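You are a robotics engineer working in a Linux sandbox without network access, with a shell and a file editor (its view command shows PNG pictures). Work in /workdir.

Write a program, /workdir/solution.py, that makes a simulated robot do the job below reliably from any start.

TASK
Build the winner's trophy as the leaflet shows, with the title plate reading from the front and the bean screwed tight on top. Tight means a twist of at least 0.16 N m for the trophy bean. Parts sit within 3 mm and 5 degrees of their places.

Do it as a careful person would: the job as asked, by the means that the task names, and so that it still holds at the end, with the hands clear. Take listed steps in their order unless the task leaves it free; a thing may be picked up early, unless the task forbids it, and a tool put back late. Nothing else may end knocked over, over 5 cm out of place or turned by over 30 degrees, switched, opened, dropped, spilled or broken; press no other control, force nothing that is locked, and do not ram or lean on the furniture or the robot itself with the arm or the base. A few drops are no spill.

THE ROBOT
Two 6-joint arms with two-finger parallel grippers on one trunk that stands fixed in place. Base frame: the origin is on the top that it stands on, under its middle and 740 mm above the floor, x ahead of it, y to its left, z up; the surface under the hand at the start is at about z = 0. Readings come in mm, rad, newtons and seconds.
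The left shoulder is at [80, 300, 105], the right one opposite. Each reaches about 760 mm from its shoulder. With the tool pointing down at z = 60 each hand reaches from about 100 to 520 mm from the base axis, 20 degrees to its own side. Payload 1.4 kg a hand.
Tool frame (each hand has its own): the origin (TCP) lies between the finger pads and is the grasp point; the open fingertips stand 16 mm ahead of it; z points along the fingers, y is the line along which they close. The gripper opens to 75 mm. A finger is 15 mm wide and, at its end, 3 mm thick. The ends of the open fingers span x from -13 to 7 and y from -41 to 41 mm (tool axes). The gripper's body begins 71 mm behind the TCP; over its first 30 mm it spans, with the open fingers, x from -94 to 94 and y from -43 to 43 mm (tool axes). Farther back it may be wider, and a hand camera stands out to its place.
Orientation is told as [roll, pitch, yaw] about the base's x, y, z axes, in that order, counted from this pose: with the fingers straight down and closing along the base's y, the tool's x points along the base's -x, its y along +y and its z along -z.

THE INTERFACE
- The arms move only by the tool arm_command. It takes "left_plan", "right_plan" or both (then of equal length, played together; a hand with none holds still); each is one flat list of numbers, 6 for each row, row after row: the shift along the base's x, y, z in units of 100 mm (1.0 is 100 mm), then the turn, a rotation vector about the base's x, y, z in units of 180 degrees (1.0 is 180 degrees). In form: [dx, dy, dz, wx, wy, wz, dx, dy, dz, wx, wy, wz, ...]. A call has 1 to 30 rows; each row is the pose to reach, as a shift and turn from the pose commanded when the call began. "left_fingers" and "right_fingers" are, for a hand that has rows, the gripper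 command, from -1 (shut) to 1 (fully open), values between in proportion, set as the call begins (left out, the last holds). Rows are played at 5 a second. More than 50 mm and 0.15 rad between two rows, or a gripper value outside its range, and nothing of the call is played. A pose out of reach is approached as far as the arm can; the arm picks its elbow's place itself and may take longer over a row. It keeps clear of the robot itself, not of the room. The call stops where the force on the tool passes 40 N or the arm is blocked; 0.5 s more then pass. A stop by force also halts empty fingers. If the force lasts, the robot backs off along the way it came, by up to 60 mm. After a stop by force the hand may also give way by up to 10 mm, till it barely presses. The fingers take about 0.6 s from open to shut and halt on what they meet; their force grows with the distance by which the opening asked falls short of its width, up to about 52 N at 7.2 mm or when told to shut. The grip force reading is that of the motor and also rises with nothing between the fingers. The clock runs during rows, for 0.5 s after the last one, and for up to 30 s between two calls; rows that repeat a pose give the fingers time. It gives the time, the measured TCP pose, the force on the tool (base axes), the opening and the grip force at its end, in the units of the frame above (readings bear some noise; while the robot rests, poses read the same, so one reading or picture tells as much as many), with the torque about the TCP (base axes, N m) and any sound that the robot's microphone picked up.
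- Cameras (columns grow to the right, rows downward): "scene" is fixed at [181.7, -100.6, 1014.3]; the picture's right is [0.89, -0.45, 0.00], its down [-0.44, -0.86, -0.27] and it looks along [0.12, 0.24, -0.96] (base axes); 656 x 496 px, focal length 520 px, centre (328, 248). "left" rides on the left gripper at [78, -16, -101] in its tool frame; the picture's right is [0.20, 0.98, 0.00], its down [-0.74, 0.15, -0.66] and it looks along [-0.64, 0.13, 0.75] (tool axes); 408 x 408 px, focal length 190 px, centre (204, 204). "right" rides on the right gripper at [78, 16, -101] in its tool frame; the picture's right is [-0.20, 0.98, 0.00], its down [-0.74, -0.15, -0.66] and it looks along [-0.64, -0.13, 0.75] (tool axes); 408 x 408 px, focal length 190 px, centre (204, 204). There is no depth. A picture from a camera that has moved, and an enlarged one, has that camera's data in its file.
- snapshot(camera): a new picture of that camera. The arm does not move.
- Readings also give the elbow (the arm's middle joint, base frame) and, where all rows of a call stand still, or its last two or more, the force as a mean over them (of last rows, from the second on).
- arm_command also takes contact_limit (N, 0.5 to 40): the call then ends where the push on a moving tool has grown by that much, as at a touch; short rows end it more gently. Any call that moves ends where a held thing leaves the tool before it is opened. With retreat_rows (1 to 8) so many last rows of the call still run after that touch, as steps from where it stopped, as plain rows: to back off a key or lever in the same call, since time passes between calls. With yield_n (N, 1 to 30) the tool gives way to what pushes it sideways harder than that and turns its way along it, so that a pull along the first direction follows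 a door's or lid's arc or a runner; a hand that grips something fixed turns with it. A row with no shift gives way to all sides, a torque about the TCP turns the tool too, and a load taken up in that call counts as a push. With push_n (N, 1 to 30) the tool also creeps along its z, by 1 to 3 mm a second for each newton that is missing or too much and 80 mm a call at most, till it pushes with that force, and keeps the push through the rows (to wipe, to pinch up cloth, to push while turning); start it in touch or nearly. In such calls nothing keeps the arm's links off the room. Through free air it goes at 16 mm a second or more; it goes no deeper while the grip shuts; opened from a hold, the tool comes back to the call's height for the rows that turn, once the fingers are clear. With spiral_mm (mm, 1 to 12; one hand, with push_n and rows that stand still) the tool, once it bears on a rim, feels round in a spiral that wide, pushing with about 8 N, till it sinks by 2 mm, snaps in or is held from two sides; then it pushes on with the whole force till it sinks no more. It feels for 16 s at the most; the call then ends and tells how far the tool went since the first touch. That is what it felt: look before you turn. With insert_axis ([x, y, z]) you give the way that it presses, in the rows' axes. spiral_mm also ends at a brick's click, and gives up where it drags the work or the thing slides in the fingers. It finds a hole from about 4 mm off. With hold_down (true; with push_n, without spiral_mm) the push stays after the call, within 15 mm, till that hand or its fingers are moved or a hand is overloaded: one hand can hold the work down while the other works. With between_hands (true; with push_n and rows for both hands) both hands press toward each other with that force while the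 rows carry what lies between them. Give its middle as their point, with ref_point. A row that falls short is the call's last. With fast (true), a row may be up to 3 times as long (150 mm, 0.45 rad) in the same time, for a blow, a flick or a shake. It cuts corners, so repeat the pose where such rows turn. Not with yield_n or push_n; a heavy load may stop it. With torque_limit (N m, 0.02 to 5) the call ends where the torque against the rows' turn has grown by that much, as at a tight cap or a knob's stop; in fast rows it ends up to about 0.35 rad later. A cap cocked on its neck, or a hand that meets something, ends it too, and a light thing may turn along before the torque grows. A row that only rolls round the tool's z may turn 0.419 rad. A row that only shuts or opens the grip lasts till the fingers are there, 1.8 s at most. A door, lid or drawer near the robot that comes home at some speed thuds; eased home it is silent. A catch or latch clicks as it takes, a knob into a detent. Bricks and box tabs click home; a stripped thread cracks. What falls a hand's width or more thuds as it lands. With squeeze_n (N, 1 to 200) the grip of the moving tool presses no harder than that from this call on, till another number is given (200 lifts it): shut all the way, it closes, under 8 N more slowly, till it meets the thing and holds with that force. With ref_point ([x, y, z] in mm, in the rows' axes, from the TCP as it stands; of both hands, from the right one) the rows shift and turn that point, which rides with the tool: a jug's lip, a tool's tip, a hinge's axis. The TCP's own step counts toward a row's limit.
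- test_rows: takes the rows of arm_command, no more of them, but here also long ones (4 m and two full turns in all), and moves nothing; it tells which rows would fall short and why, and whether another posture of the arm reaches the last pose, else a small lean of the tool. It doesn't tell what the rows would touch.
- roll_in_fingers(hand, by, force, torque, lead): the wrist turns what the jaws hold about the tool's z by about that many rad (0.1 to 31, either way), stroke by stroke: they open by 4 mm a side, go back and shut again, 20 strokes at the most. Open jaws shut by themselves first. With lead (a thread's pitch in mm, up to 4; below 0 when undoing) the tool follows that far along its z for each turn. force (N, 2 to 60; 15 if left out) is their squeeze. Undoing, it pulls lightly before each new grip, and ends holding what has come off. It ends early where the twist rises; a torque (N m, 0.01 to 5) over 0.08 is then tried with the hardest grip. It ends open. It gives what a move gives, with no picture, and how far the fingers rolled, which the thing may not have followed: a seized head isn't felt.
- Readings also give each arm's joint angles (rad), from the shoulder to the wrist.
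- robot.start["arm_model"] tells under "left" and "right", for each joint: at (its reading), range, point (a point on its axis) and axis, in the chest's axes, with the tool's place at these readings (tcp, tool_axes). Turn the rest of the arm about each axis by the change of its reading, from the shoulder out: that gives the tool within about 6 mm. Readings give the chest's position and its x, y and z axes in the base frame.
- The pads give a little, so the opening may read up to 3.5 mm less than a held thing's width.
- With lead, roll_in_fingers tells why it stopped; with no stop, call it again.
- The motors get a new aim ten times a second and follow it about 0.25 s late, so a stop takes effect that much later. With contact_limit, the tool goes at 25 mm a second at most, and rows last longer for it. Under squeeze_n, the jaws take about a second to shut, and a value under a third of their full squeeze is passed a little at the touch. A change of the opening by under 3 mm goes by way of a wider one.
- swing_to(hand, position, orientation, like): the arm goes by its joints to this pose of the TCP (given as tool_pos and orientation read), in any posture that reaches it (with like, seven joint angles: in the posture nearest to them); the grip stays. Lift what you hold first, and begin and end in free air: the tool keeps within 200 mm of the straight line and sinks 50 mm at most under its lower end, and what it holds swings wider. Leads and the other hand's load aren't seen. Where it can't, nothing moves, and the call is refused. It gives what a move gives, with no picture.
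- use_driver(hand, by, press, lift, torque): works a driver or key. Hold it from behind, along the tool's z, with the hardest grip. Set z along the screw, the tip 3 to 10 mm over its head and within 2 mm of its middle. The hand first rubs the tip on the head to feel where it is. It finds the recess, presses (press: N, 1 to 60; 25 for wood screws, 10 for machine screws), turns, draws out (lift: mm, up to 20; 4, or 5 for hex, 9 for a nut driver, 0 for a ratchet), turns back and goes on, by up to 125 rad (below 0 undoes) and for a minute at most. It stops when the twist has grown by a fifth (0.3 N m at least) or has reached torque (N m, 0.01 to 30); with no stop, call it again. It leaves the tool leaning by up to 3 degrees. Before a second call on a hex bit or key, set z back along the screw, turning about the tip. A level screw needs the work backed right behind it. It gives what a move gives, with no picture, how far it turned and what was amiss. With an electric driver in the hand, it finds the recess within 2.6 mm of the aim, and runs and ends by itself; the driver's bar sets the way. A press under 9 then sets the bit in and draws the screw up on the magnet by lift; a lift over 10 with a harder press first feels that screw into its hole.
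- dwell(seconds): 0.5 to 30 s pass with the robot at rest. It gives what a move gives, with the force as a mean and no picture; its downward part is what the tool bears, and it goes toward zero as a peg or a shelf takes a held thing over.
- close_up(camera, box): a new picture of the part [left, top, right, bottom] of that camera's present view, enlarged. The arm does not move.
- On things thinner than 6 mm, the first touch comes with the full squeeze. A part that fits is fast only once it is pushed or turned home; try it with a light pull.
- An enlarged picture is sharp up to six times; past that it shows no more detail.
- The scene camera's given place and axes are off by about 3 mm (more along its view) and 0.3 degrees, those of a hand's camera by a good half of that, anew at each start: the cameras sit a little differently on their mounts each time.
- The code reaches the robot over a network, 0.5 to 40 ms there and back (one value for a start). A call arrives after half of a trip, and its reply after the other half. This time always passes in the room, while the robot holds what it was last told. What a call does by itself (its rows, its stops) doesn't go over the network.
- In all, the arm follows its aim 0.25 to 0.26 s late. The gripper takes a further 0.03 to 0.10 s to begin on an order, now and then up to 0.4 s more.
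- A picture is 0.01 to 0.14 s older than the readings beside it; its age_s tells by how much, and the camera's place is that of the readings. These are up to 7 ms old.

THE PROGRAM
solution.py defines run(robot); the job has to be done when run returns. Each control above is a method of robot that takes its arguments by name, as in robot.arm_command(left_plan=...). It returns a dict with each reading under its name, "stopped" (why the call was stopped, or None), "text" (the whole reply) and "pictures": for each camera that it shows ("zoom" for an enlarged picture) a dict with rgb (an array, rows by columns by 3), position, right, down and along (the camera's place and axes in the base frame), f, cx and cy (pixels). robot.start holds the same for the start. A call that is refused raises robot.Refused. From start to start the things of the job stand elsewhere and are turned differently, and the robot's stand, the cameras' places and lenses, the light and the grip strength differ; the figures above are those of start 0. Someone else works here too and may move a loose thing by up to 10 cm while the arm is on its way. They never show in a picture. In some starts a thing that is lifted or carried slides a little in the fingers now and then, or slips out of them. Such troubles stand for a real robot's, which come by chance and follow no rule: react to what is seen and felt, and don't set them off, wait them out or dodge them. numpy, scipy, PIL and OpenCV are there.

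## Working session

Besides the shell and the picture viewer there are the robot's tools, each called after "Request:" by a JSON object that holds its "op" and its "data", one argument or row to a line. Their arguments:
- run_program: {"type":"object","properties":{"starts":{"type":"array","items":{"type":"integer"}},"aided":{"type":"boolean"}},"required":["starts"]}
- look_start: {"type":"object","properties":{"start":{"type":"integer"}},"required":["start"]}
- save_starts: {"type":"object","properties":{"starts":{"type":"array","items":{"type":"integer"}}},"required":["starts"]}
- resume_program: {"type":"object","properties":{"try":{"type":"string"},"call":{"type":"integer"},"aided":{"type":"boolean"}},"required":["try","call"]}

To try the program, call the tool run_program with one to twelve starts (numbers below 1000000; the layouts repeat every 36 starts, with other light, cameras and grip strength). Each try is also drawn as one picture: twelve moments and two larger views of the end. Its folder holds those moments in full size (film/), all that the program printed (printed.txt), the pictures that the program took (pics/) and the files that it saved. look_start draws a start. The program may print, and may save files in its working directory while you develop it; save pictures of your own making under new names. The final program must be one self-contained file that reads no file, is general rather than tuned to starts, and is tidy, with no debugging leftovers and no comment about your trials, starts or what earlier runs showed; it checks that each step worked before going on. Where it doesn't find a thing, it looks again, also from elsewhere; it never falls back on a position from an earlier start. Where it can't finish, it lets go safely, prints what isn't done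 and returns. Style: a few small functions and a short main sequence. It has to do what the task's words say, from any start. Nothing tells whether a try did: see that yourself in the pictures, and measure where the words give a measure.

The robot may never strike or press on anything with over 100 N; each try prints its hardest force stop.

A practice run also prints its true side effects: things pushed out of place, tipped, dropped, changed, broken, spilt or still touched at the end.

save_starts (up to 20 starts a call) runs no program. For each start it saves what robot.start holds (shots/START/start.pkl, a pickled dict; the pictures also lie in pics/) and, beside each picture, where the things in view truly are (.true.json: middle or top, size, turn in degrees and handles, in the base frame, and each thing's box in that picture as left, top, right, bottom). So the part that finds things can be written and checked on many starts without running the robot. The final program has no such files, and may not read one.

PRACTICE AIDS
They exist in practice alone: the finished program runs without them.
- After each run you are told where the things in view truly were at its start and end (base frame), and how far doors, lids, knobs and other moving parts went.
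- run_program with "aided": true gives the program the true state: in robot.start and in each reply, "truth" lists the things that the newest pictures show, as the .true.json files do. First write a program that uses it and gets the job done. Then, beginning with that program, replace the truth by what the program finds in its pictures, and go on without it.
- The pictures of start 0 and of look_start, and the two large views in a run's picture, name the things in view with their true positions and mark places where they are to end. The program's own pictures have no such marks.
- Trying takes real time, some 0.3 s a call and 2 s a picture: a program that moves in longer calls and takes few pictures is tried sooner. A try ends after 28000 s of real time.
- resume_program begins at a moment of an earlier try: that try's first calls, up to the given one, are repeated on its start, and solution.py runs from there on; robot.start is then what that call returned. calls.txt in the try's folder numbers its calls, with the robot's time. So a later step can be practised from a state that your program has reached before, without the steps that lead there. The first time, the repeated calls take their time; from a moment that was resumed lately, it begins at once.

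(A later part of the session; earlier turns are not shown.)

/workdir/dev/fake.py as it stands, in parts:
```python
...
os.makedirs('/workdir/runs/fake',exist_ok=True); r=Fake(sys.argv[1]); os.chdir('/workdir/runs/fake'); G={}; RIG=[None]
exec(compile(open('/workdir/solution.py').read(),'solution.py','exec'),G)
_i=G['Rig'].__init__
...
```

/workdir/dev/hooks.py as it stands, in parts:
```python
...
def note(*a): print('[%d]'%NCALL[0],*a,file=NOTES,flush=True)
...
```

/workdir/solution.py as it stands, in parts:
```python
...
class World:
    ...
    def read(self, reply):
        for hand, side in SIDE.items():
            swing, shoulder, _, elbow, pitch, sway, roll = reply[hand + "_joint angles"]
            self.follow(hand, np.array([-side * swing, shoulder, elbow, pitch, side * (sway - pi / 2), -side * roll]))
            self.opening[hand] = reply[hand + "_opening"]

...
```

```bash
cd /workdir && cat src/g_motion.py src/h_views.py
```

```text
# ---------------------------------------------------------------- moving

class Trouble(Exception):
    """A step did not work out."""


class NoWay(Trouble):
    """A move was not begun, for want of room."""


class NotFound(Trouble):
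    """A thing was looked for from everywhere."""


FLOOR = (block((-900, 1200), (-1200, 1200), (-50, 0)), np.eye(4))
SELF_MARGIN = 14.0  # the robot keeps this much room round its own parts
MOUNTS = [(block((33, 90), (-93, 93), (0, 25)), pose(300 * side * Y)) for side in SIDE.values()]


class Space:
    """Tells how far an arm, with what it holds, stays from everything else.

    The other arm is taken where it is, or at all the postures given.
    """

    def __init__(self, world, hand, opening=None, ignore=(), load=None, floor=None, others=(None,)):
        self.world, self.hand = world, hand
        self.opening = world.opening[hand] if opening is None else opening
        load = {name: inv(world.frame(hand)) @ world.frame(name) for name in world.things(hand)} if load is None else load
        self.load = [(solid, grip) for name, grip in load.items() for solid in SOLIDS[name]]
        self.fixed = world.bodies(name for name in world.things() if name not in (*ignore, *load))
        self.other = [body for joints in others for body in world.arm_bodies(OTHER[hand], joints)]
        self.floor = [] if floor is None else [(FLOOR[0], pose(floor * Z))]

    def room(self, joints, enough=40.0):
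        frames = self.world.links(self.hand, joints)
        hand = hand_bodies(self.hand, frames[6], self.opening) + [(s, frames[6] @ grip) for s, grip in self.load]
        links = link_bodies(frames)
        enough = clearance(hand + links[1:], self.fixed, min(enough, wrist_out(frames) - 40))
        enough = clearance(hand + links[3:], self.floor, enough)
        enough = clearance(hand + links[1:], self.other, enough + SELF_MARGIN) - SELF_MARGIN
        return clearance(hand, links[:2] + MOUNTS, enough + SELF_MARGIN / 2) - SELF_MARGIN / 2

    def route(self, start, goal, margin):
        """Corners of a free way between two postures, from two trees that grow toward each other. None if it fails.

        The way keeps the margin, except close to an end that has less room itself.
        """
        ends = [(end, self.room(end) - 2) for end in (start, goal)]

        def free(joints):
            needed = min(margin, *(room + 1.5 * margin * norm(joints - end) for end, room in ends))
            return self.room(joints, needed + 1) > needed

        def open_way(a, b):
            count = int(np.abs(b - a) @ (560, 560, 480, 260, 200, 140) / 30) + 1
            return all(free(a + (b - a) * t) for t in np.random.default_rng(0).permutation(count + 1) / count)

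        def shortened(way):
            if len(way) < 3:
                return way
            skip = next(i for i in range(len(way) - 1, 0, -1) if i == 1 or open_way(way[0], way[i]))
            return way[:1] + shortened(way[skip:])

        chance, trees = np.random.default_rng(0), [[[start]], [[goal]]]
        high = np.array([0, -0.25, 1.5, 0.9, 0, 0])
        for count in range(250):
            grown, other = trees[count % 2], trees[1 - count % 2]
            way = grown[0]
            if count:
                aim = start + (goal - start) * chance.random(6)
                aim += (high - aim) * chance.random() * (0, 1, 1, 1, 1, 1) + chance.normal(0, 0.1 + count / 400, 6)
                way = min(grown, key=lambda w: norm(w[-1] - aim))
                aim = way[-1] + (np.clip(aim, LOW + 0.05, HIGH - 0.05) - way[-1]) * chance.uniform(0.3, 1)
                if not open_way(way[-1], aim):
                    continue
                way = way + [aim]
                grown.append(way)
            rest = min(other, key=lambda w: norm(w[-1] - way[-1]))
            if open_way(way[-1], rest[-1]):
                return shortened((way + rest[::-1])[::-1 if count % 2 else 1])
        return None


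def lowest_safe(world):
    """How low a hand may travel: above the loose parts, or above the rod as long as a tall thing is not found."""
    return 50 if world.found >= {"plinth", "leaflet"} else 240


def in_steps(hand, start, end):
    """Postures from start (left out) to end, each within one row of the one before."""
    tools = [chain(hand, start + (end - start) * t)[6] for t in np.linspace(0, 1, 6)]
    pace = max(max(norm((a - b)[:3, 3]) / 40, norm(turn_of(a @ inv(b))) / 0.125) for a, b in zip(tools, tools[1:]))
    count = int(5 * pace) + 1
    return [start + (end - start) * t for t in np.arange(1, count + 1) / count]


def rows_for(hand, origin, tools):
    rows = [np.r_[(tool - origin)[:3, 3] / 100, turn_of(tool @ inv(origin)) / pi] for tool in tools]
    return {hand + "_plan": np.ravel(rows).tolist()}


class Drive:
    """What an arm was last told, which way its joints were going, and how far they hang under their commands."""

    def __init__(self, world, hand):
        self.aim, self.command = world.joints[hand], chain(hand, world.motors[hand])[6]
        self.lead, self.sag = np.zeros(6), np.zeros(6)


class Rig:
    """The robot, moved and read through the filter."""

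    def __init__(self, robot):
        self.robot, self.reply, self.world = robot, robot.start, World(robot.start)
        self.drives = {hand: Drive(self.world, hand) for hand in SIDE}
        self.lenses = {name: View(self.world, name, picture) for name, picture in robot.start["pictures"].items()}

    def call(self, control, **arguments):
        try:
            reply = getattr(self.robot, control)(**arguments)
        except self.robot.Refused as refusal:
            raise Trouble(f"{control} was refused: {refusal}") from refusal
        if "left_tool_pos" in reply:
            self.reply = reply
            self.world.read(reply)
        return reply

    def play(self, hand, way, touching=False, **options):
        """Runs through joint postures, leading each joint by its friction. Tells whether a torque limit ended it.

        The joints are soft: where a move may touch something, aiming past it makes a gentle push.
        """
        world, drive = self.world, self.drives[hand]
        start = last = drive.aim if touching else world.joints[hand]
        postures = [joints for a, b in zip([start, *way], way) for joints in in_steps(hand, a, b)]
        while postures:
            origin, tools = drive.command, []
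            while postures and len(tools) < 27:
                joints = postures.pop(0)
                change = np.where(abs(way[-1] - start) + abs(joints - start) > 0.004, joints - last, 0)
                drive.lead, drive.aim, last = np.clip(drive.lead + change / 0.0015, -1, 1), joints, joints
                command = chain(hand, joints + drive.sag + drive.lead * (FRICTION + BACKLASH))[6]
                tools, drive.command = tools + between(drive.command, command, 48, 0.145), command
                world.follow(hand, np.where(abs(joints - way[-1]) > 0.012, joints, world.motors[hand]))
            reply = self.call("arm_command", **rows_for(hand, origin, tools + tools[-1:]), **options)
            stopped = reply["stopped"] or next((key for key in reply if "out of reach" in key), None)
            if stopped:
                self.drives[hand] = Drive(world, hand)
                if "torque_limit" in options and "torque" in stopped:
                    return True
                raise Trouble(f"the {hand} arm was stopped: {stopped}")
        if not touching:
            lag = np.clip(last + drive.lead * BACKLASH - world.motors[hand], -0.04, 0.04)
            drive.sag += lag * min(0.35 + 3 * norm(last - start), 0.8)
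        return False

    def line(self, hand, *tools, step=25.0, touching=False, **options):
        """Moves the tool along straight lines."""
        starts = [self.world.links(hand, self.drives[hand].aim if touching else None)[6], *tools]
        postures = [self.world.solve(hand, tool, 0.0) for a, b in zip(starts, tools) for tool in between(a, b, step, 0.12)]
        if any(joints is None for joints in postures):
            raise Trouble(f"the {hand} arm cannot reach along its way")
        return self.play(hand, postures, touching, **options)

    def travel(self, hand, goal):
        """Moves to a posture by a way that keeps clear of everything and well above the loose parts."""
        if goal is None:
            raise Trouble(f"the {hand} arm cannot reach its goal")
        start, space = self.world.joints[hand], Space(self.world, hand, floor=lowest_safe(self.world))
        if np.abs(goal - start).max() < 0.02:
            return
        way = space.route(start, goal, 24.0) or space.route(start, goal, 12.0)
        if way is None:
            raise NoWay(f"the {hand} arm finds no free way")
        self.play(hand, way[1:])

    def allows(self, hand, *tools):
        """Asks the robot whether its own body lets the tool come through these poses to the last."""
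        start, postures = self.world.joints[hand], [self.world.solve(hand, tool, -1) for tool in tools]
        if any(joints is None for joints in postures):
            return False
        postures = [start + (postures[0] - start) * t for t in np.arange(1, 11) / 11] + postures
        rows = rows_for(hand, self.drives[hand].command, [chain(hand, joints)[6] for joints in postures])
        short = self.call("test_rows", **rows).get(hand + " hand would fall short", "")
        return str(len(postures)) not in re.findall(r"\d+", short.split("(")[0])

    def fingers(self, hand, opening, squeeze=200):
        self.play(hand, [self.drives[hand].aim] * (6 if opening == 0 else 2), touching=True,
                  squeeze_n=squeeze, **{hand + "_fingers": min(opening / 37.5 - 1, 1)})

    def view(self, camera, point=None, radius=0.0):
        """A new picture; with a point, enlarged round it. None if that is out of the camera's field."""
        if point is None:
            return View(self.world, camera, self.call("snapshot", camera=camera)["pictures"][camera])
        lens = self.lenses[camera]
        pixel, depth = lens.project(point)
        if depth < 30 or not lens.within(pixel):
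            return None
        half = lens.size / 2 * np.clip(2 * radius * lens.focal / depth / lens.size.min(), 1 / 6, 1)
        middle = np.clip(pixel, half, lens.size - half)
        box = [int(round(value)) for value in (*(middle - half), *(middle + half))]
        return View(self.world, camera, self.call("close_up", camera=camera, box=box)["pictures"]["zoom"])

    def measure(self, camera, name, spot=None, radius=None, also=(), needed=0.6):
        """Takes a close look at a thing, or at a spot on it. Gives those of it and the things named that fit."""
        points = np.vstack([solid.points for solid in SOLIDS[name]])
        middle = (points.min(0) + points.max(0)) / 2
        point = carry(self.world.frame(name), middle if spot is None else spot)
        doubt = np.sqrt(np.linalg.eigvalsh(self.world.doubt(name, camera + " camera", point))[1])
        view = self.view(camera, point, (radius or 1.15 * norm(points - middle, axis=1).max()) + 3 * doubt + 3)
        return {thing for thing in (name, *also) if view and fit(view, thing, needed) >= needed}


# ---------------------------------------------------------------- looking for things

HIGH_VIEW, LOW_VIEW = (-0.39, 1.565, 1.42, 0, 0), (-0.36, 1.92, 1.405, 0, 0)  # postures, but for the swing


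def rest_posture(hand):
    return np.array([0.6 * SIDE[hand], -0.3, 1.4, 1.0, 0, 0])


def go_to_rest(rig, hand):
    rig.travel(hand, rest_posture(hand))


def bearing(hand, point):
    return atan2(point[1] - 300 * SIDE[hand], point[0] - 60)


def lookouts(world, hand, point, distances, tilts, others=(None,)):
    """Free postures from which the hand's camera has a clear sight of the point, best first."""
    space, mount = Space(world, hand, floor=lowest_safe(world), others=others), world.tree[hand + " camera"][1][:3, 3]
    screens = world.bodies(n for n in ("leaflet", "stand") if n in world.tree) + world.arm_bodies(OTHER[hand], others[0])
    for swing, distance, tilt in itertools.product((0, 20, -20, 40, -40, 65, -65, 90, -90), distances, tilts):
        axes = pointing(bearing(hand, point) + radians(swing), radians(tilt))
        tool = pose(point - carry(axes, mount + distance * np.array([-0.26, 0.1 * SIDE[hand], 0.96]))) @ axes
        joints = world.solve(hand, tool, 0.06)
        if joints is not None and wrist_out(chain(hand, joints)) > 100 and space.room(joints) > 18:
            if not hidden(carry(tool, mount), point[None], screens, 0)[0]:
                yield joints


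def rise(rig, hand):
    """From wherever the hand starts, straight up and then back to a high posture."""
    tool = rig.world.frame(hand)
    heading = bearing(hand, tool[:3, 3])
    back = -30 * np.array([np.cos(heading), np.sin(heading), 0]) * (norm(tool[:2, 3] - (60, 300 * SIDE[hand])) > 300)
    rig.line(hand, pose((*(tool[:3, 3] + back)[:2], 270)) @ pointing(heading, radians(45)))


def calibrate(rig, hand):
    """Finds how the camera sits on its mount, from the open fingertips."""
    rig.world.put("fingertips", hand, pose(), spread(0.05, 0.05))
    rig.measure(hand, "fingertips", (0, 0, 10), 46)
    del rig.world.tree["fingertips"]


def look_round(rig, camera):
    """Takes a close look at all that stands out in a camera's picture. Gives the names of the things recognised."""
    wide = rig.view(camera)
    segments, looked_at = Segments(wide), []
    for patch in segments.patches:
        if any(old[patch].mean() > 0.5 and (name and not rig.world.lost or patch.sum() > 0.6 * old.sum())
               for old, name in looked_at):
            continue
        if any(segments.guesses(patch)):
            pixels = np.argwhere(patch)[:, ::-1] + 0.5
            point = wide.ground(pixels.mean(0, keepdims=True))[0]
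            radius = (1.5 * np.abs(pixels - pixels.mean(0)).max() + 4) * wide.project(point)[1] / wide.focal
            view = rig.view(camera, point, radius)
            looked_at.append((patch, view and recognise(view, point)))
    return {name for _, name in looked_at if name}


def stations():
    """Cameras and postures that together show the whole table. A camera without a posture looks as it stands."""
    yield from ((camera, None) for camera in ("scene", *SIDE))
    for folded, swings in ((HIGH_VIEW, (-10, 35, -45)), (LOW_VIEW, (-80, -25, 30, 85, -110)), (HIGH_VIEW, (80, 10, -80))):
        for swing, hand in itertools.product(swings, SIDE):
            yield hand, np.r_[radians(swing) * SIDE[hand], folded]
        yield "scene", None


def closer_look(world, point, count):
    """A camera and a posture for a look down on a point, another for each count."""
    hands = sorted(SIDE, key=lambda hand: -SIDE[hand] * point[1])[::-1 if count % 2 else 1]
    choices = ((hand, joints) for hand in hands for joints in lookouts(world, hand, point, (260, 330, 420), (15, 35, 0)))
    return next(itertools.islice(choices, 9 * (count // 2), None), ("scene", None))


def visit(rig, hand, posture):
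    """Goes to a posture if there is room for that, and tells whether it did."""
    if Space(rig.world, hand, floor=lowest_safe(rig.world)).room(posture) < 10:
        return False
    with contextlib.suppress(NoWay):
        rig.travel(hand, posture)
        return True
    return False


def visit_any(rig, hand, postures):
    return any(visit(rig, hand, joints) for joints in itertools.islice(postures, 4))


def viewpoints(rig, point):
    """Gives one hand after the other to look at a point: first as they stand, then from more and more sides."""
    for skip, hand in itertools.product((None, 0, 9, 27), SIDE):
        choices = itertools.islice(lookouts(rig.world, hand, point, (230, 280, 340), (50, 35, 65)), skip, None)
        if skip is None or visit_any(rig, hand, choices):
            yield hand


def search(rig, wanted):
    """Looks from more and more places till the wanted things are all found. Hunches are followed first."""
    world, tour, visits = rig.world, stations(), collections.Counter()
    while missing := [name for name in wanted if name not in world.found]:
        hunch = next((name for name in missing if name in world.hunches and visits[name] < 5), None)
        if hunch:
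            camera, posture = closer_look(world, world.hunches.pop(hunch)[1], visits[hunch])
            visits[hunch] += 1
        else:
            camera, posture = next(tour, (None, None))
        note('search',missing,hunch,camera,posture)
        if camera is None:
            raise NotFound(f"not found: {', '.join(missing)}")
        if posture is None or not world.things(camera) and visit(rig, camera, posture):
            look_round(rig, camera)


def survey(rig):
    """Finds all things, and lets each hand's camera take its bearings from the plinth and the rod."""
    world = rig.world
    look_round(rig, "scene")
    for hand in SIDE:
        calibrate(rig, hand)
        rise(rig, hand)
    for hand in SIDE:
        rig.play(hand, [np.r_[radians(-55) * SIDE[hand], HIGH_VIEW]])
        look_round(rig, hand)
    search(rig, TINTS)
    for hand in SIDE:
        go_to_rest(rig, hand)
    for hand in SIDE:
        for spot, radius, distances, tilts in (((0, 0, 80), 150, (330, 300, 360), (30, 45, 20)),
                                               ((ROD_X, 0, ROD_TOP - 15), 40, (260, 230, 300, 350), (60, 45, 75, 30))):
            point = carry(world.frame("plinth"), spot)
            visit_any(rig, hand, lookouts(world, hand, point, distances, tilts))
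            rig.measure(hand, "plinth", spot, radius)
```

```bash
cd /workdir && cat src/i_plans.py
```

```text
# ---------------------------------------------------------------- planning grips

# The width between the fingers, and how high the fingertips stay above the part's base.
GRIPS = dict(foot=(56, 1.8), column=(34, 6), collar=(42, 1.8), stem=(26, 2.5), saucer=(28, 13.5), cup=(57, 22),
             lid=(24, 9), bean=(23, 22), plate=(3, 22))
SEAT = dict(zip(ORDER + ["bean"], PLINTH_TOP + np.cumsum([0] + [HEIGHT[name] for name in ORDER])), plate=PLINTH_TOP)
MOUTH = dict(dict.fromkeys(SEAT, ROD_TOP), plate=51.0)  # where a part begins to go on or in
FINAL_YAW = dict(plate=0.0, cup=radians(-88.5))  # tightening the bean drags the cup on a little
STEEP = radians(57)  # from this tilt on, the rod passes the palm
SWINGS = np.radians([0, 15, -15, 30, -30, 45, -45, 60, -60, 75, -75, 90, -90, 105, -105, 120, -120, 135, -135])


def width_in(name, grip):
    """A part that lies may also be taken by its ends."""
    return HEIGHT[name] if abs(grip[2, 1]) > 0.7 else GRIPS[name][0]


def opening_for(name, grip=DOWN):
    return min(width_in(name, grip) + (30 if name == "bean" else 22), 75)


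def grip_on(name, heading, tilt, lying=False):
    """The tool in the part's frame, with heading and tilt counted on the ground that bears the part."""
    side = (-1 if tilt < 0 else 1, 1, 1)
    ground, corner = (inv(LIES[name]), (-6, 0, 4)) if lying else (np.eye(4), (-2.5, 0, GRIPS[name][1]))
    return ground @ pose(turn=heading * Z) @ pose(np.multiply(corner, side)) @ pointing(0, tilt) @ pose(-CORNER * side)


def grip_of(world, name):
    return inv(world.frame(name)) @ world.frame(world.parent(name))


def lies(world, name):
    """Whether a part is on its side, or was taken from there."""
    upright = -grip_of(world, name)[2, 2] if world.parent(name) in SIDE else world.frame(name)[2, 2]
    return name in LIES and upright < 0.62


def heading_of(tool):
    return atan2(-tool[0, 1], tool[1, 1])


def tilt_of(tool):
    return atan2(-tool[2, 0], -tool[2, 2])


def over(world, name, height, yaw=0.0):
    """A part's frame at some height on the upright line through its place."""
    return world.frame("plinth") @ pose((SLOT_X if name == "plate" else ROD_X, 0, height), yaw * Z)


def holding(world, name, grip, height, heading):
    """The tool that holds a part over its place, with the hand at this heading in the plinth's frame."""
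    return over(world, name, height, heading - heading_of(grip)) @ grip


def above(tool, height=70):
    """The tool raised. If it is tilted backward it also straightens, for the wrist would run out."""
    return raised(tool, height) @ pose(turn=-np.clip(-tilt_of(tool) - 0.15, 0, 0.4) * height / 70 * Y)


def least_room(space, tools):
    """The least clearance over these tool poses; below zero if one is out of reach."""
    postures = [space.world.solve(space.hand, tool, 0.05) for tool in tools]
    if any(joints is None for joints in postures):
        return -99.0
    return min(space.room(joints, 20.0) for joints in postures)


def working_space(world, hand, name):
    """The room for a hand at the trophy, where its fingers may come close to the parts below."""
    close = [part for part in ORDER if SEAT[part] < SEAT[name]] + ["lid"] * (name == "cup")
    return Space(world, hand, GRIPS[name][0] + 12, [name, *close], {}, -5, [rest_posture(OTHER[hand])])


def standoffs(tool, distances):
    """Poses behind this one: along the fingers or, in case the arm runs out, flatter or steeper."""
    return [pose(carry(pointing(heading_of(tool), tilt), -distance * Z)) @ raised(tool, 3)
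            for distance in distances for tilt in (*np.linspace(tilt_of(tool), pi / 2, 6), 1.1, 0.8)]


def standoff(world, hand, tool):
    behind = standoffs(tool, [60])
    return next((end for end in behind if world.solve(hand, end, 0.05) is not None), behind[0])


def way_out(space, tool):
    """Where an open hand can draw back to, and the room on its way there, as far as that matters."""
    best = None, -np.inf
    for end in standoffs(tool, (60, 45, 30)):
        room = least_room(space, between(tool, end, 32))
        if room > 6:
            return end, room
        best = max(best, (end, room), key=lambda way: way[1])
    return best


def leaned(name, grip, tilt):
    """The grip after the hand has pivoted about its pads to another tilt."""
    pads = pose((GRIPS[name][1] + 5) * Z, heading_of(grip) * Z)
    return pads @ pose(turn=(tilt_of(grip) - tilt) * Y) @ inv(pads) @ grip


def way_down(world, hand, name, grip, heading):
    """Heights and grips that take a part down to its place, as far as the hand has room."""
    space, way, height = working_space(world, hand, name), [], MOUTH[name] + 22
    while True:
        if height < MOUTH[name] - 45 and SEAT[name] + GRIPS[name][1] < ROD_TOP - 80 and tilt_of(grip) < STEEP - 0.01:
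            turned = leaned(name, grip, STEEP)
            if least_room(space, [holding(world, name, turned, way[-1][0], heading)]) > 8:
                grip = turned
                way.append((way[-1][0], grip))
        if least_room(space, [holding(world, name, grip, max(height, PLINTH_TOP + 7), heading)]) < 7:
            return way
        way.append((height, grip))
        if height == SEAT[name]:
            return way
        height = max(height - 14, SEAT[name])


def best_way_down(world, hand, name, grip):
    """The cost, the hand's heading and the way with which it gets a part closest to its place."""
    line, best = over(world, name, 0), (np.inf, None, [])
    swings = dict(plate=[], bean=np.radians(range(48, -1, -6))).get(name, SWINGS[:11])
    right = [FINAL_YAW[name] + heading_of(grip)] if name in FINAL_YAW else []
    for heading in right + [bearing(hand, line[:3, 3]) - yaw_of(line) + swing for swing in swings]:
        way = way_down(world, hand, name, grip, heading)
        if way and way[-1][0] <= max(MOUTH[name] - 35, SEAT[name]):
            last = holding(world, name, way[-1][1], way[-1][0], heading)
            cost = way[-1][0] - SEAT[name] + 25 * (right not in ([], [heading]))
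            cost += 100 * (way_out(working_space(world, hand, name), last)[1] < 3)
            if cost < best[0] - 5:
                best = cost, heading, way
            if way[-1][0] == SEAT[name] and cost < 100:
                break
    return best


def headings_on(name, base):
    """Headings of the hand, in the part's frame, at which the fingers find a good hold."""
    if name in ("plate", "bean"):
        return [pi / 2, -pi / 2] if name == "plate" else [0, pi, 0.5, -0.5, pi + 0.5, pi - 0.5, pi / 2, -pi / 2]
    return [heading for heading in base + SWINGS if name != "cup" or abs(np.sin(heading)) < 0.82]


def failed_before(world, hand, tool):
    """Whether the hand has gone for a part in nearly this pose twice already."""
    return sum(other == hand and norm((tool - old)[:3, 3]) < 25 and norm(turn_of(inv(old) @ tool)) < 0.2
               for other, old in world.grasps) > 1


def room_for(world, hand, name, frame, grip):
    """The clearance of an open hand that comes down round a loose part, which may be on the plinth."""
    space = Space(world, hand, opening_for(name, grip), [name] + ["rest"] * (name == "plate"), {}, None,
                  [rest_posture(OTHER[hand])])
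    return least_room(space, [raised(frame @ grip, 3 * (frame[2, 3] > 35)), above(frame @ grip)])


def grips_at(world, hand, name, tilt):
    """Rooms and grips with which the hand can take the part from where it stands, the roomiest first."""
    frame, lying = world.frame(name), lies(world, name)
    headings = np.arange(4) * pi / 2 if lying else headings_on(name, bearing(hand, frame[:3, 3]) - yaw_of(frame))
    grips = [grip_on(name, heading, tilt, lying) for heading in headings]
    grips = [grip for grip in grips if not failed_before(world, hand, frame @ grip)]
    rooms = [room_for(world, hand, name, frame, grip) for grip in grips]
    return [(rooms[i], grips[i]) for i in np.argsort(np.negative(rooms), kind="stable") if rooms[i] > 3]


def best_plan(world, name):
    """The hand and the grip with which a part is best taken from where it stands."""
    plans, lying = [], lies(world, name)
    tilts = (-12, -4, -22, 5, 18, 30, 42) if lying else (10, 20, 30, 0) if name == "plate" else (35, 28, 42, 22, 15, 0, -15, -24, -30)
    for hand, (rank, tilt) in itertools.product(SIDE, enumerate(tilts)):
        price = 3 * rank + abs(norm(world.frame(name)[:2, 3] - (60, 300 * SIDE[hand])) - 300) / 100
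        if plans and min(plan[0] for plan in plans) < price:
            continue
        for room, grip in grips_at(world, hand, name, radians(tilt))[:None if lying or name in FINAL_YAW else 1]:
            cost = best_way_down(world, hand, name, grip)[0]
            plans.append((price + 20 - room + 20 / room - 1 + min(cost, 200), hand, grip))
    if not plans:
        raise Trouble(f"no hand can take the {name}")
    return min(plans, key=lambda plan: plan[0])[1:]


def best_hand(world, name):
    """The least cost at which a part goes into its place from a well-chosen grip, and the hand for that."""
    return min((best_way_down(world, hand, name, grip_on(name, 0, radians(35)))[0], hand) for hand in SIDE)


def good_spot(world, hand, name, grip):
    """A free spot where this hand can put a part down; if possible, to be taken well by the best hand for it."""
    here, tried = world.frame(name)[:3, 3], copy.deepcopy(world)
    lie, tilt, swings = (LIES[name], -0.2, SWINGS[:17]) if lies(world, name) else (np.eye(4), 0.61, (0, 0.5, -0.5))
    others = world.bodies(thing for thing in world.things() if thing != name)
    points = sorted(corners(range(120, 460, 35), range(-490, 500, 35), (0,)), key=lambda point: norm(point - here))
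    for taker, point, swing in itertools.product((best_hand(world, name)[1], hand, None), points, swings):
        place = pose(point, (bearing(hand, point) + swing - heading_of(lie @ grip)) * Z) @ lie
        tried.put(name, None, place, spread(0, 0))
        if clearance(tried.bodies([name]), others) > 30 and room_for(world, hand, name, place, grip) > 10:
            if not taker or any(room > 10 and then[2, 0] < -0.3 for room, then in grips_at(tried, taker, name, tilt)):
                return place
    raise Trouble(f"there is no free spot for the {name}")


def swing_range(world, hand, name, tilt):
    """The least and the greatest heading, in the plinth's frame, at which a hand can hold a part on the rod."""
    space, line = working_space(world, hand, name), over(world, name, 0)
    middle, heights = bearing(hand, line[:3, 3]) - yaw_of(line), (SEAT[name], SEAT[name] + 9)

    def free(heading):
        tools = [over(world, name, z) @ grip_on(name, heading, tilt) for z in heights]
        return least_room(space, tools + [standoff(world, hand, tools[0])] * (name == "cup")) > 8

    return [[middle, *itertools.takewhile(free, middle + sign * np.radians(range(3, 90, 3)))][-1] for sign in (-1, 1)]


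def best_stroke(world, angle):
    """The hand, its tilt, heading and turn that take the cup farthest through this angle, clear of the handle."""
    strokes = []
    for hand, tilt in itertools.product(SIDE, np.radians([40, 55])):
        low, high = swing_range(world, hand, "cup", tilt)
        for heading in np.linspace(low, high, 25):
            turn = np.clip(heading + angle, low, high) - heading
            if abs(np.sin(heading - turn_in_place(world, "cup"))) < 0.78:
                cost = abs(angle - turn) + 0.02 * (abs(2 * heading + turn - low - high) + low - high + tilt)
                strokes.append((cost, hand, tilt, heading, turn))
    if not strokes:
        raise Trouble("no hand can turn the cup")
    return min(strokes)[1:]
```

```bash
cd /workdir && cat src/j_steps.py src/k_job.py
```

```text
# ---------------------------------------------------------------- handling one part

SQUEEZE = 35
IN_FINGERS = spread((1.0, 0.3, 1.0), (0.6, 1.5, 0.6))


def miss(world, name):
    """Where the part's base is, counted from the mouth of its place."""
    return carry(inv(over(world, name, MOUTH[name])), world.frame(name)[:3, 3])


def book_held(world, hand, name, held):
    """A held part can slide and pivot along the pads, and a round one can spin, but it cannot leave their plane."""
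    spin = spread(0, (0, 0, 3 * (name != "plate")))
    world.found.add(name)
    world.put(name, hand, held, np.c_[adjoint(inv(held)) * IN_FINGERS, spin])


def height_of(world, name):
    return MOUTH[name] + miss(world, name)[2]


def turn_in_place(world, name):
    return yaw_of(inv(world.frame("plinth")) @ world.frame(name))


def book_placed(world, name):
    height = np.clip(height_of(world, name), SEAT[name], SEAT[name] + 6 * (name == "bean"))
    place = inv(world.frame("plinth")) @ over(world, name, height, 0 if name == "plate" else turn_in_place(world, name))
    world.put(name, "plinth", place, spread((0.4, 0.5, 0.8), (1, 1, 0.3) if name == "plate" else (0.3, 0.3, 3)))


def holds(world, hand, name, grip):
    width = width_in(name, grip)
    return max(width - 6, 1.2) < world.opening[hand] < width + (11 if name == "bean" else 4)


def close_on(rig, hand, name, grip, squeeze=SQUEEZE):
    """Shuts the fingers, which centre the part between them."""
    world = rig.world
    off = inv(world.frame(hand)) @ world.frame(name) @ grip
    rig.fingers(hand, 0, squeeze)
    note('closed',name,'%.1f'%world.opening[hand],off[:3,3],turn_of(off)*57.3,force(rig,hand))
    if not holds(world, hand, name, grip):
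        raise Trouble(f"the fingers did not get the {name}")
    book_held(world, hand, name, pose(off[:3, 3] * (1, 0, 1), turn_of(off) * Y) @ inv(grip))


def approach(rig, hand, tool, work):
    """Takes a hand to a pose. The other goes to rest first if it is in the way, or near where this one is to work."""
    world, other = rig.world, OTHER[hand]
    if least_room(Space(world, hand, 75, ignore=world.things(), load={}), [tool, *work]) > 15:
        with contextlib.suppress(NoWay):
            return rig.travel(hand, world.solve(hand, tool))
    go_to_rest(rig, other)
    rig.travel(hand, world.solve(hand, tool))


def watch(rig, hand, name, work=()):
    """Brings a hand to where its camera sees the mouth of a part's place, clear of the other hand and of its work."""
    world = rig.world
    point = over(world, name, MOUTH[name] - 5)[:3, 3]
    tilts = (30, 45, 15) if name == "plate" else (60, 45, 75, 30)
    others = [None] + [world.solve(OTHER[hand], tool, -0.2) for tool in work]
    if not visit_any(rig, hand, lookouts(world, hand, point, (260, 230, 300, 350), tilts, others)):
        go_to_rest(rig, hand)


def see_standing(rig, hand, name):
    """Checks through the hand's camera that a loose part is still where it was."""
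    loose = rig.world.parent(name) or name
    if loose not in rig.measure(hand, loose, also={name} - {loose}, needed=0.5):
        lose(rig.world, loose)
        raise Trouble(f"the {loose} is not where it was")


def open_to(rig, hand, opening):
    """Opens the fingers, at rest if they have no room for that here."""
    if Space(rig.world, hand, opening).room(rig.world.joints[hand]) < 3:
        go_to_rest(rig, hand)
    rig.fingers(hand, opening)


def choose_grip(rig, name):
    """The best hand and grip of those that the robot itself allows."""
    while True:
        hand, grip = best_plan(rig.world, name)
        tool = rig.world.frame(name) @ grip
        rig.world.grasps.append((hand, tool))
        open_to(rig, hand, opening_for(name, grip))
        for resting in ((), (OTHER[hand], hand)):
            for arm in resting:
                go_to_rest(rig, arm)
            if rig.allows(hand, above(tool), above(tool, 25), raised(tool, -5)):
                return hand, grip
            note('refused',name,hand,tilt_of(grip)*57.3)
        rig.world.grasps.append((hand, tool))


def take(rig, hand, name, grip):
    world, over_top = rig.world, max(14, HEIGHT[name] - GRIPS[name][1] + 6)
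    approach(rig, hand, above(world.frame(name) @ grip), [world.frame(name) @ grip])
    world.loosen(world.parent(name) or name, 0.25 * world.give[world.parent(name) or name])
    see_standing(rig, hand, name)
    for _ in range(3):
        rig.line(hand, above(world.frame(name) @ grip, over_top), step=15)
        see_standing(rig, hand, name)
        if norm((world.frame(hand) - world.frame(name) @ grip)[:2, 3]) < 4:
            break
    rig.line(hand, raised(world.frame(name) @ grip, 10), step=8)
    rig.line(hand, world.frame(name) @ grip, step=2.5, touching=True)
    close_on(rig, hand, name, grip)
    tool = world.frame(hand)
    rig.line(hand, above(tool, 25), step=8, touching=True)
    rig.line(hand, above(tool))


def put_down(rig, hand, name):
    """Puts a held part on the table, at a spot from which it can be taken well."""
    world, grip = rig.world, grip_of(rig.world, name)
    place = good_spot(world, hand, name, grip)
    note('stand down',name,place[:3,3])
    approach(rig, hand, above(place @ grip), [place @ grip])
    world.loosen(name, world.give[name])
    rig.measure(hand, name)
    rig.line(hand, raised(place @ grip_of(world, name), 14), step=15)
    rig.line(hand, raised(place @ grip_of(world, name), -4), step=2.5, touching=True)
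    book_loose(world, name, pose((world.frame(name) - place)[:3, 3] * (1, 1, 0)) @ place)
    rig.fingers(hand, opening_for(name, grip))
    rig.line(hand, above(world.frame(hand)), step=12)
    see_standing(rig, hand, name)


def look_at_mouth(rig, hand, name):
    """Both cameras measure the held part against the rod or the slot, allowing for more and more of a slide."""
    world = rig.world
    spot = (SLOT_X, 0, 60) if name == "plate" else (ROD_X, 0, ROD_TOP)
    radius = dict(plate=58, saucer=48, cup=55, lid=42, bean=50).get(name, 36)
    below = dict(lid=["cup"], bean=["lid"]).get(name, [])
    for slide in (0, 3, 8):
        world.loosen(name, slide * world.give[name])
        seen = {thing for camera in (OTHER[hand], hand)
                for thing in rig.measure(camera, "plinth", spot, radius + 2 * slide, below + [name], 0.5)}
        note('seen',seen,miss(rig.world,name),'sd',np.sqrt(np.diag(rig.world.doubt(name,'plinth',rig.world.frame(name)[:3,3]))),'in hand',rig.world.state[rig.world.slots[name]]*[1,1,1,57,57,57])
        if name in seen and len(seen) > 1:
            return
    if seen <= {name}:
        lose(world, "plinth")
        raise Trouble("the plinth is not where it was")
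    raise Trouble(f"the {name} is not seen in the fingers")


def wiggle(name):
    """Shifts that work a caught part in: round the tip of the rod, or with less push along the slot."""
    if name == "plate":
        return [(0, 0, 7), (0, 9, 7), (0, 9, 0), (0, 0, 7), (0, -9, 7), (0, -9, 0), (0, 0, 0)]
    return [min(t, 6, 2 * (4 * pi - t)) * np.array([np.cos(t), np.sin(t), 0]) for t in np.linspace(0, 4 * pi, 24)]


def enter(rig, hand, name, heading, work):
    """Brings a held part over its place and starts it onto the rod or into the slot."""
    world = rig.world
    depth = min(MOUTH[name] - SEAT[name], 14)
    deep = -0.8 * depth if name == "plate" else -0.7 * depth

    def at(height, shift=(0, 0, 0)):
        return pose(shift) @ holding(world, name, grip_of(world, name), MOUTH[name] + height, heading)

    approach(rig, hand, at(22), work)
    watch(rig, OTHER[hand], name, work)
    world.loosen("plinth", spread((0.4, 0.4, 0), (0, 0, 0.2)))
    world.loosen(name, world.give[name])
    look_at_mouth(rig, hand, name)
    for _ in range(5):
        rig.line(hand, at(18), touching=True)
        rig.line(hand, at(5), step=2.5)
        look_at_mouth(rig, hand, name)
        if norm(miss(world, name)[:2]) > 2.8:
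            continue
        rig.line(hand, at(-4), step=1.5, touching=True)
        note('at -4',miss(world,name),force(rig,hand))
        if norm(miss(world, name)[:2]) > 2.8:
            continue
        rig.line(hand, at(-depth - 4), step=2.5, touching=True)
        note('pushed',miss(world,name),force(rig,hand))
        if name == "bean":
            return
        if miss(world, name)[2] > deep:
            rig.line(hand, *[at(-depth - 4, shift) for shift in wiggle(name)], touching=True, step=4)
            note('wiggled',miss(world,name),force(rig,hand))
        world.loosen(name, world.give[name])
        look_at_mouth(rig, hand, name)
        if miss(world, name)[2] < deep and norm(miss(world, name)[:2]) < 3:
            return
    raise Trouble(f"the {name} does not go into its place")


def lower(rig, hand, name, heading, way):
    """Follows the rod down; where the palm would meet its tip, the hand pivots on a light grip."""
    world = rig.world
    for (height, _), (next_height, _) in zip(way, way[1:]):
        if height == next_height:
            rig.line(hand, holding(world, name, grip_of(world, name), height, heading), step=10)
            note('before pivot',miss(world,name),force(rig,hand))
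            rig.fingers(hand, 0, 6)
            grip = grip_of(world, name)
            tilts = [*np.linspace(tilt_of(grip), STEEP + 1.8 / HEIGHT[name], 6)[1:], STEEP]
            rig.line(hand, *[holding(world, name, leaned(name, grip, t), height, heading) for t in tilts], touching=True)
            book_held(world, hand, name, inv(world.frame(hand)) @ over(world, name, height_of(world, name), turn_in_place(world, name)))
            note('pivoted',miss(world,name),force(rig,hand),world.opening[hand],TRUTH.get(name))
    grip = grip_of(world, name)
    rig.line(hand, holding(world, name, grip, way[-1][0] + 10, heading), step=10, touching=True)
    note('low',miss(world,name)+(0,0,MOUTH[name]-SEAT[name]),force(rig,hand))
    rig.line(hand, holding(world, name, grip, way[-1][0] - 2, heading), step=3, touching=True)
    note('seat',miss(world,name)+(0,0,MOUTH[name]-SEAT[name]),force(rig,hand))


def open_round(rig, hand, name):
    """Stops pushing and opens the fingers round a part that is in its place."""
    book_placed(rig.world, name)
    rig.play(hand, [rig.world.joints[hand]], touching=True)
    rig.fingers(hand, GRIPS[name][0] + (28 if name == "bean" else 12))


def draw_back(rig, hand):
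    space = Space(rig.world, hand, ignore=rig.world.things("plinth"))
    rig.line(hand, way_out(space, rig.world.frame(hand))[0], step=12)


def twist(rig, hand, name, angle, pace=0.115, sink=0.0, **options):
    """Turns a held part about the rod, by so many rad a row. Tells whether a torque limit ended the turn."""
    world = rig.world
    height, yaw, grip = height_of(world, name) - sink, turn_in_place(world, name), grip_of(world, name)
    turns = np.linspace(0, angle, int(abs(angle) / pace) + 2)[1:]
    return rig.line(hand, *[over(world, name, height, yaw + turn) @ grip for turn in turns], touching=True, **options)


def swing_round(rig, hand, heading, tilt):
    """Takes the open fingers round the bean to another heading."""
    world = rig.world
    tool, line = inv(world.frame("plinth")) @ world.frame(hand), over(world, "bean", height_of(world, "bean"))
    angle = wrap(heading_of(tool) - heading)
    turns = np.linspace(angle, 0, int(abs(angle) / 0.115) + 2)[1:]
    rig.line(hand, *[line @ grip_on("bean", heading + turn, tilt) for turn in turns])


def reach_for(rig, hand, name, heading, tilt, work):
    """Brings the open fingers round a part on the rod, with the other hand looking on."""
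    world = rig.world
    tool = over(world, name, height_of(world, name)) @ grip_on(name, heading, tilt)
    work = [over(world, name, SEAT[name]) @ grip_on(name, turned, tilt) for turned in work]
    work += [standoff(world, hand, end) for end in (tool, work[-1])]
    open_to(rig, hand, opening_for(name))
    approach(rig, hand, standoff(world, hand, tool), work)
    watch(rig, OTHER[hand], name, work)
    for camera in (OTHER[hand], hand):
        rig.measure(camera, name, also=["plinth"])
    rig.line(hand, over(world, name, height_of(world, name)) @ grip_on(name, heading, tilt), step=8)


def put_in_place(rig, hand, name, grip):
    """Takes a held part down the rod or into the slot, and lets it go there. The bean gets its first turn."""
    world = rig.world
    _, heading, way = best_way_down(world, hand, name, grip)
    if not way:
        raise Trouble(f"the {hand} hand cannot bring the {name} to its place")
    note('=====',name,hand,'tilt %.0f'%(tilt_of(grip)*57.3),'ends',way[-1][0]-SEAT[name],'heading %.0f'%(heading*57.3))
    work = [holding(world, name, held, height, heading) for height, held in way[::3] + way[-1:]]
    if name == "bean":
        stroke = wrap(swing_range(world, hand, name, tilt_of(grip))[0] + 0.06 - heading)
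        work += [holding(world, name, grip, SEAT[name], heading + share * stroke) for share in (1, 0.75, 0.25, 0.5)]
    enter(rig, hand, name, heading, work + [standoff(world, hand, work[-1])])
    if name == "bean":
        twist(rig, hand, name, stroke, 0.06, 8)
    elif name != "plate":
        lower(rig, hand, name, heading, way)
    open_round(rig, hand, name)
    if name == "bean":
        swing_round(rig, hand, heading + stroke / 2, tilt_of(grip))
    draw_back(rig, hand)


# ---------------------------------------------------------------- the job

TIGHT = 0.3  # N m: more than is asked, for the joints' friction blurs the reading, but too little to turn the plinth


def fetch_and_place(rig, name):
    """Gets a part onto the trophy; by way of another spot, if no good grip is to be had where it stands."""
    world = rig.world
    for relays in (2, 1, 0):
        search(rig, ["plinth", "rest" if world.parent(name) == "rest" else name])
        hand = world.parent(name)
        if hand in SIDE:
            grip = grip_of(world, name)
        else:
            hand, grip = choose_grip(rig, name)
            take(rig, hand, name, grip)
        bearable = 70 if lies(world, name) else best_hand(world, name)[0] + 20 + 10 * (name == "cup")
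        if not relays or name == "plate" or best_way_down(world, hand, name, grip)[0] < bearable:
            return put_in_place(rig, hand, name, grip)
        put_down(rig, hand, name)


def inspect(rig, name):
    """Measures a part in its place, from more and more sides till it has been seen well. Tells whether it was."""
    world = rig.world
    world.loosen(name, spread((0.3, 2, 2), (2, 1, 0)) if name == "plate" else spread((0, 0, 1.5), (0, 0, 4)))
    point = carry(world.frame(name), HEIGHT[name] / 2 * Z)
    below = [part for part in ORDER if SEAT[part] < SEAT[name]][-1:]
    for hand in viewpoints(rig, point):
        eye = (inv(world.frame(name)) @ world.frame(hand + " camera"))[:3, 3]
        if name == "plate" and abs(eye[0]) < 0.3 * norm(eye):  # seen edge on, it tells nothing
            continue
        world.loosen("plinth", spread((0.2, 0.2, 0), (0, 0, 0.1)))
        seen = rig.measure(hand, "plinth", carry(inv(world.frame("plinth")), point), 60, below + [name], 0.55)
        note('inspect',name,hand,seen,miss(world,name)+(0,0,MOUTH[name]-SEAT[name]),brief(name))
        if name in seen:
            return True
    return False


def check_seat(rig, name):
    """Makes sure that a part is in its place. One that is not counts as loose again."""
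    world = rig.world
    if not inspect(rig, name):
        lose(world, name)
        raise Trouble(f"the {name} is not seen in its place")
    if name == "plate" and height_of(world, name) > SEAT[name] + 2.2:
        world.put(name, None, world.frame(name), spread(2, 1))
        raise Trouble("the plate sits askew")


def turn_needed(rig):
    """Finds the cup's handle, from more and more sides till it is beyond doubt. Tells how far it has yet to turn."""
    world, votes = rig.world, np.zeros(360)
    point = carry(world.frame("cup"), HEIGHT["cup"] / 2 * Z)
    for hand in viewpoints(rig, point):
        view = rig.view(hand, point, 62)
        if view and max(fit(view, name) for name in ("saucer", "cup")) >= 0.6:
            votes += handle_votes(view)
            note('handle',hand,votes.argmax()-360,'lead %.1f'%(votes.max()-np.roll(votes, -votes.argmax())[4:-3].max()),brief('cup'))
        if votes.max() > np.roll(votes, -votes.argmax())[4:-3].max() + 7:
            yaw = radians(votes.argmax())
            world.put("cup", "plinth", pose((ROD_X, 0, SEAT["cup"]), yaw * Z), spread((0.4, 0.5, 0.8), 0.3))
            return wrap(FINAL_YAW["cup"] - yaw)
    raise Trouble("the cup's handle is not seen clearly")


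def turn_cup(rig):
    """Turns the cup on the rod, stroke by stroke, till its handle points to the right."""
    world = rig.world
    for _ in range(8):
        angle = turn_needed(rig)
        if abs(angle) < radians(2):
            return
        hand, tilt, heading, turn = best_stroke(world, angle)
        note('turn cup',hand,angle*57.3,heading*57.3,turn*57.3)
        reach_for(rig, hand, "cup", heading, tilt, heading + turn * np.linspace(0, 1, 4))
        close_on(rig, hand, "cup", grip_on("cup", heading - turn_in_place(world, "cup"), tilt))
        twist(rig, hand, "cup", turn, 0.06)
        open_round(rig, hand, "cup")
        draw_back(rig, hand)
    raise Trouble("the cup's handle does not stay to the right")


def screw_tight(rig):
    """Runs the bean down with a light grip till it meets resistance, then gives it a short stroke with a hard one."""
    world, tilt = rig.world, radians(45)
    hand = max(SIDE, key=lambda hand: np.ptp(swing_range(world, hand, "bean", tilt)))
    low, high = swing_range(world, hand, "bean", tilt)
    reach_for(rig, hand, "bean", (low + high) / 2, tilt, np.linspace(low, high, 5))
    hard, turns = False, 0.0
    while turns < 6:
        swing_round(rig, hand, high, tilt)
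        close_on(rig, hand, "bean", grip_on("bean", high - turn_in_place(world, "bean"), tilt), 200 if hard else 20)
        if hard:
            stopped = twist(rig, hand, "bean", -0.45, 0.02, torque_limit=TIGHT)
        else:
            stopped = twist(rig, hand, "bean", low - high, torque_limit=0.2)
            turns += (high - low) / (2 * pi)
        note('stroke',hard,stopped,'turned %.0f'%(wrap(high-heading_of(inv(world.frame('plinth'))@world.frame(hand)))*57.3),force(rig,hand),rig.reply[hand+'_moment'],brief('bean'),brief('cup'),brief('plinth'))
        open_round(rig, hand, "bean")
        if hard and stopped:
            swing_round(rig, hand, (low + high) / 2, tilt)
            return draw_back(rig, hand)
        hard = stopped or turns > 4.5 and not hard
    raise Trouble("the bean does not get tight")


def finish_off(rig):
    """Tightens the bean, and turns the cup back if that has dragged it along."""
    world = rig.world
    for _ in range(3):
        screw_tight(rig)
        world.loosen("bean", spread((0, 0, 4), (0, 0, 10)))
        check_seat(rig, "bean")
        if height_of(world, "bean") > SEAT["bean"] + 4:
            raise Trouble("the bean jams before it is down")
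        if abs(turn_needed(rig)) < radians(4):
            return
        turn_cup(rig)
    screw_tight(rig)


def get_clear(rig, hand):
    """After trouble: notes what became of the part in a hand, and takes the hand out into free air."""
    world = rig.world
    for name in world.things(hand):
        rig.fingers(hand, 0, SQUEEZE)
        off = miss(world, name)
        if norm(off[:2]) < 5 and off[2] < dict(plate=-6, bean=-3).get(name, -12):
            open_round(rig, hand, name)
        elif not holds(world, hand, name, grip_of(world, name)):
            (book_placed if norm(off[:2]) < 12 else lose)(world, name)
    tool = world.frame(hand)
    at_rod = norm((tool - over(world, "bean", 0))[:2, 3]) < 45 if "plinth" in world.tree else False
    if world.things(hand):
        rig.line(hand, raised(tool, 40 if at_rod or tool[2, 3] < 90 else 0), step=8, touching=True)
    elif at_rod or tool[2, 3] < 90:
        rig.fingers(hand, min(world.opening[hand] + 30, 75))
        if at_rod:
            draw_back(rig, hand)
        else:
            rig.line(hand, above(tool), step=10)


def let_go(rig, hand):
    for name in rig.world.things(hand):
        put_down(rig, hand, name)


def retreat(rig, *also):
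    """Takes both hands clear and to rest, as far as that can be done."""
    for move in (get_clear, get_clear, *also, go_to_rest, go_to_rest):
        for hand in SIDE:
            try:
                move(rig, hand)
            except Trouble as trouble:
                print(f"While drawing back: {trouble}")


def build_in(rig, name):
    """One step of the leaflet, checked, and taken up again after trouble."""
    world = rig.world
    for _ in range(7):
        try:
            if world.parent(name) != "plinth":
                fetch_and_place(rig, name)
            check_seat(rig, name)
            if name == "cup":
                turn_cup(rig)
            if name == "bean":
                finish_off(rig)
            return
        except NotFound:
            raise
        except Trouble as trouble:
            print(f"Trouble with the {name}: {trouble}")
            note('TROUBLE',name,trouble,brief(name))
            retreat(rig)
    raise Trouble(f"the {name} was tried too often")


def run(robot):
    rig, steps = Rig(robot), ["plate", *ORDER, "bean"]
    try:
        survey(rig)
        while steps:
            build_in(rig, steps[0])
            steps.pop(0)
        print("The trophy is built and the bean is tight.")
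    except Trouble as trouble:
        print(f"Not done: {', '.join(steps)} ({trouble})")
    retreat(rig, let_go)
```

```bash
cd /workdir && cat > dev/final.py <<'E'
"""Builds the final solution.py from src/: no notes, no hooks."""
import glob,re,ast,collections
text=''.join(open(f).read().rstrip('\n').lstrip('\n')+'\n\n\n' for f in sorted(glob.glob('/workdir/src/[a-z]_*.py'))).rstrip('\n')+'\n'
text=''.join(l for l in text.splitlines(True) if not l.lstrip().startswith('note('))
text=re.sub(r'\n{4,}','\n\n\n',text)
open('/workdir/solution.py','w').write(text)
tree=ast.parse(text)
for i,l in enumerate(text.splitlines(),1):
    if len(l)>120: print('LONG',i,len(l),l.strip()[:70])
    if l!=l.rstrip(): print('TRAIL',i)
words=collections.Counter(re.findall(r'[A-Za-z_]\w*',text))
for n in ast.walk(tree):
    if isinstance(n,(ast.FunctionDef,ast.ClassDef)) and words[n.name]<2: print('UNUSED def',n.name)
    if isinstance(n,ast.FunctionDef):
        st={x.id for x in ast.walk(n) if isinstance(x,ast.Name) and isinstance(x.ctx,ast.Store)}|{a.arg for a in n.args.args}
        ld={x.id for x in ast.walk(n) if isinstance(x,ast.Name) and isinstance(x.ctx,ast.Load)}
        for v in st-ld-{'_','self'}: print('UNUSED var',n.name,v)
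        if n.end_lineno-n.lineno>32: print('BIG',n.name,n.end_lineno-n.lineno+1)
for n in tree.body:
    for x in ast.walk(n) if isinstance(n,(ast.Assign,ast.Import,ast.ImportFrom)) else ():
        nm=x.id if isinstance(x,ast.Name) and isinstance(x.ctx,ast.Store) else (x.asname or x.name) if isinstance(x,ast.alias) else None
        if nm and words[nm]<2: print('UNUSED top',nm)
for w in ('note','TRUTH','truth','os','open','brief','force'):
    if words[w]: print('word',w,words[w])
print(len(text.splitlines()),'lines')
E
python dev/final.py; python -m pyflakes solution.py 2>&1 | head; python -m pycodestyle --max-line-length=120 solution.py 2>&1 | head
```

```text
LONG 143 136 cup=[lathe((15.8, 0), (27, 13.2), (29.3, 37.3), (28.6, 38)), Solid(np.
LONG 152 121 plate=[corners((-1.5, 1.5), ys, zs) for ys, zs in (((-45, 45), (36,)),
LONG 627 121 self.patches.append((cv2.drawContours(0 * np.uint8(self.free), [contou
LONG 632 121 """Which pixels look at the table, past the robot and what it has buil
LONG 859 122 load = {name: inv(world.frame(hand)) @ world.frame(name) for name in w
LONG 991 123 postures = [self.world.solve(hand, tool, 0.0) for a, b in zip(starts, 
LONG 1065 121 screens = world.bodies(n for n in ("leaflet", "stand") if n in world.t
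LONG 1110 122 for folded, swings in ((HIGH_VIEW, (-10, 35, -45)), (LOW_VIEW, (-80, -
LONG 1119 121 choices = ((hand, joints) for hand in hands for joints in lookouts(wor
LONG 1353 134 tilts = (-12, -4, -22, 5, 18, 30, 42) if lying else (10, 20, 30, 0) if
LONG 1612 121 rig.line(hand, *[holding(world, name, leaned(name, grip, t), height, h
LONG 1613 136 book_held(world, hand, name, inv(world.frame(hand)) @ over(world, name
BIG fit 51
BIG route 39
word open 5
1870 lines
python3.13: No module named pyflakes
python3.13: No module named pycodestyle
```

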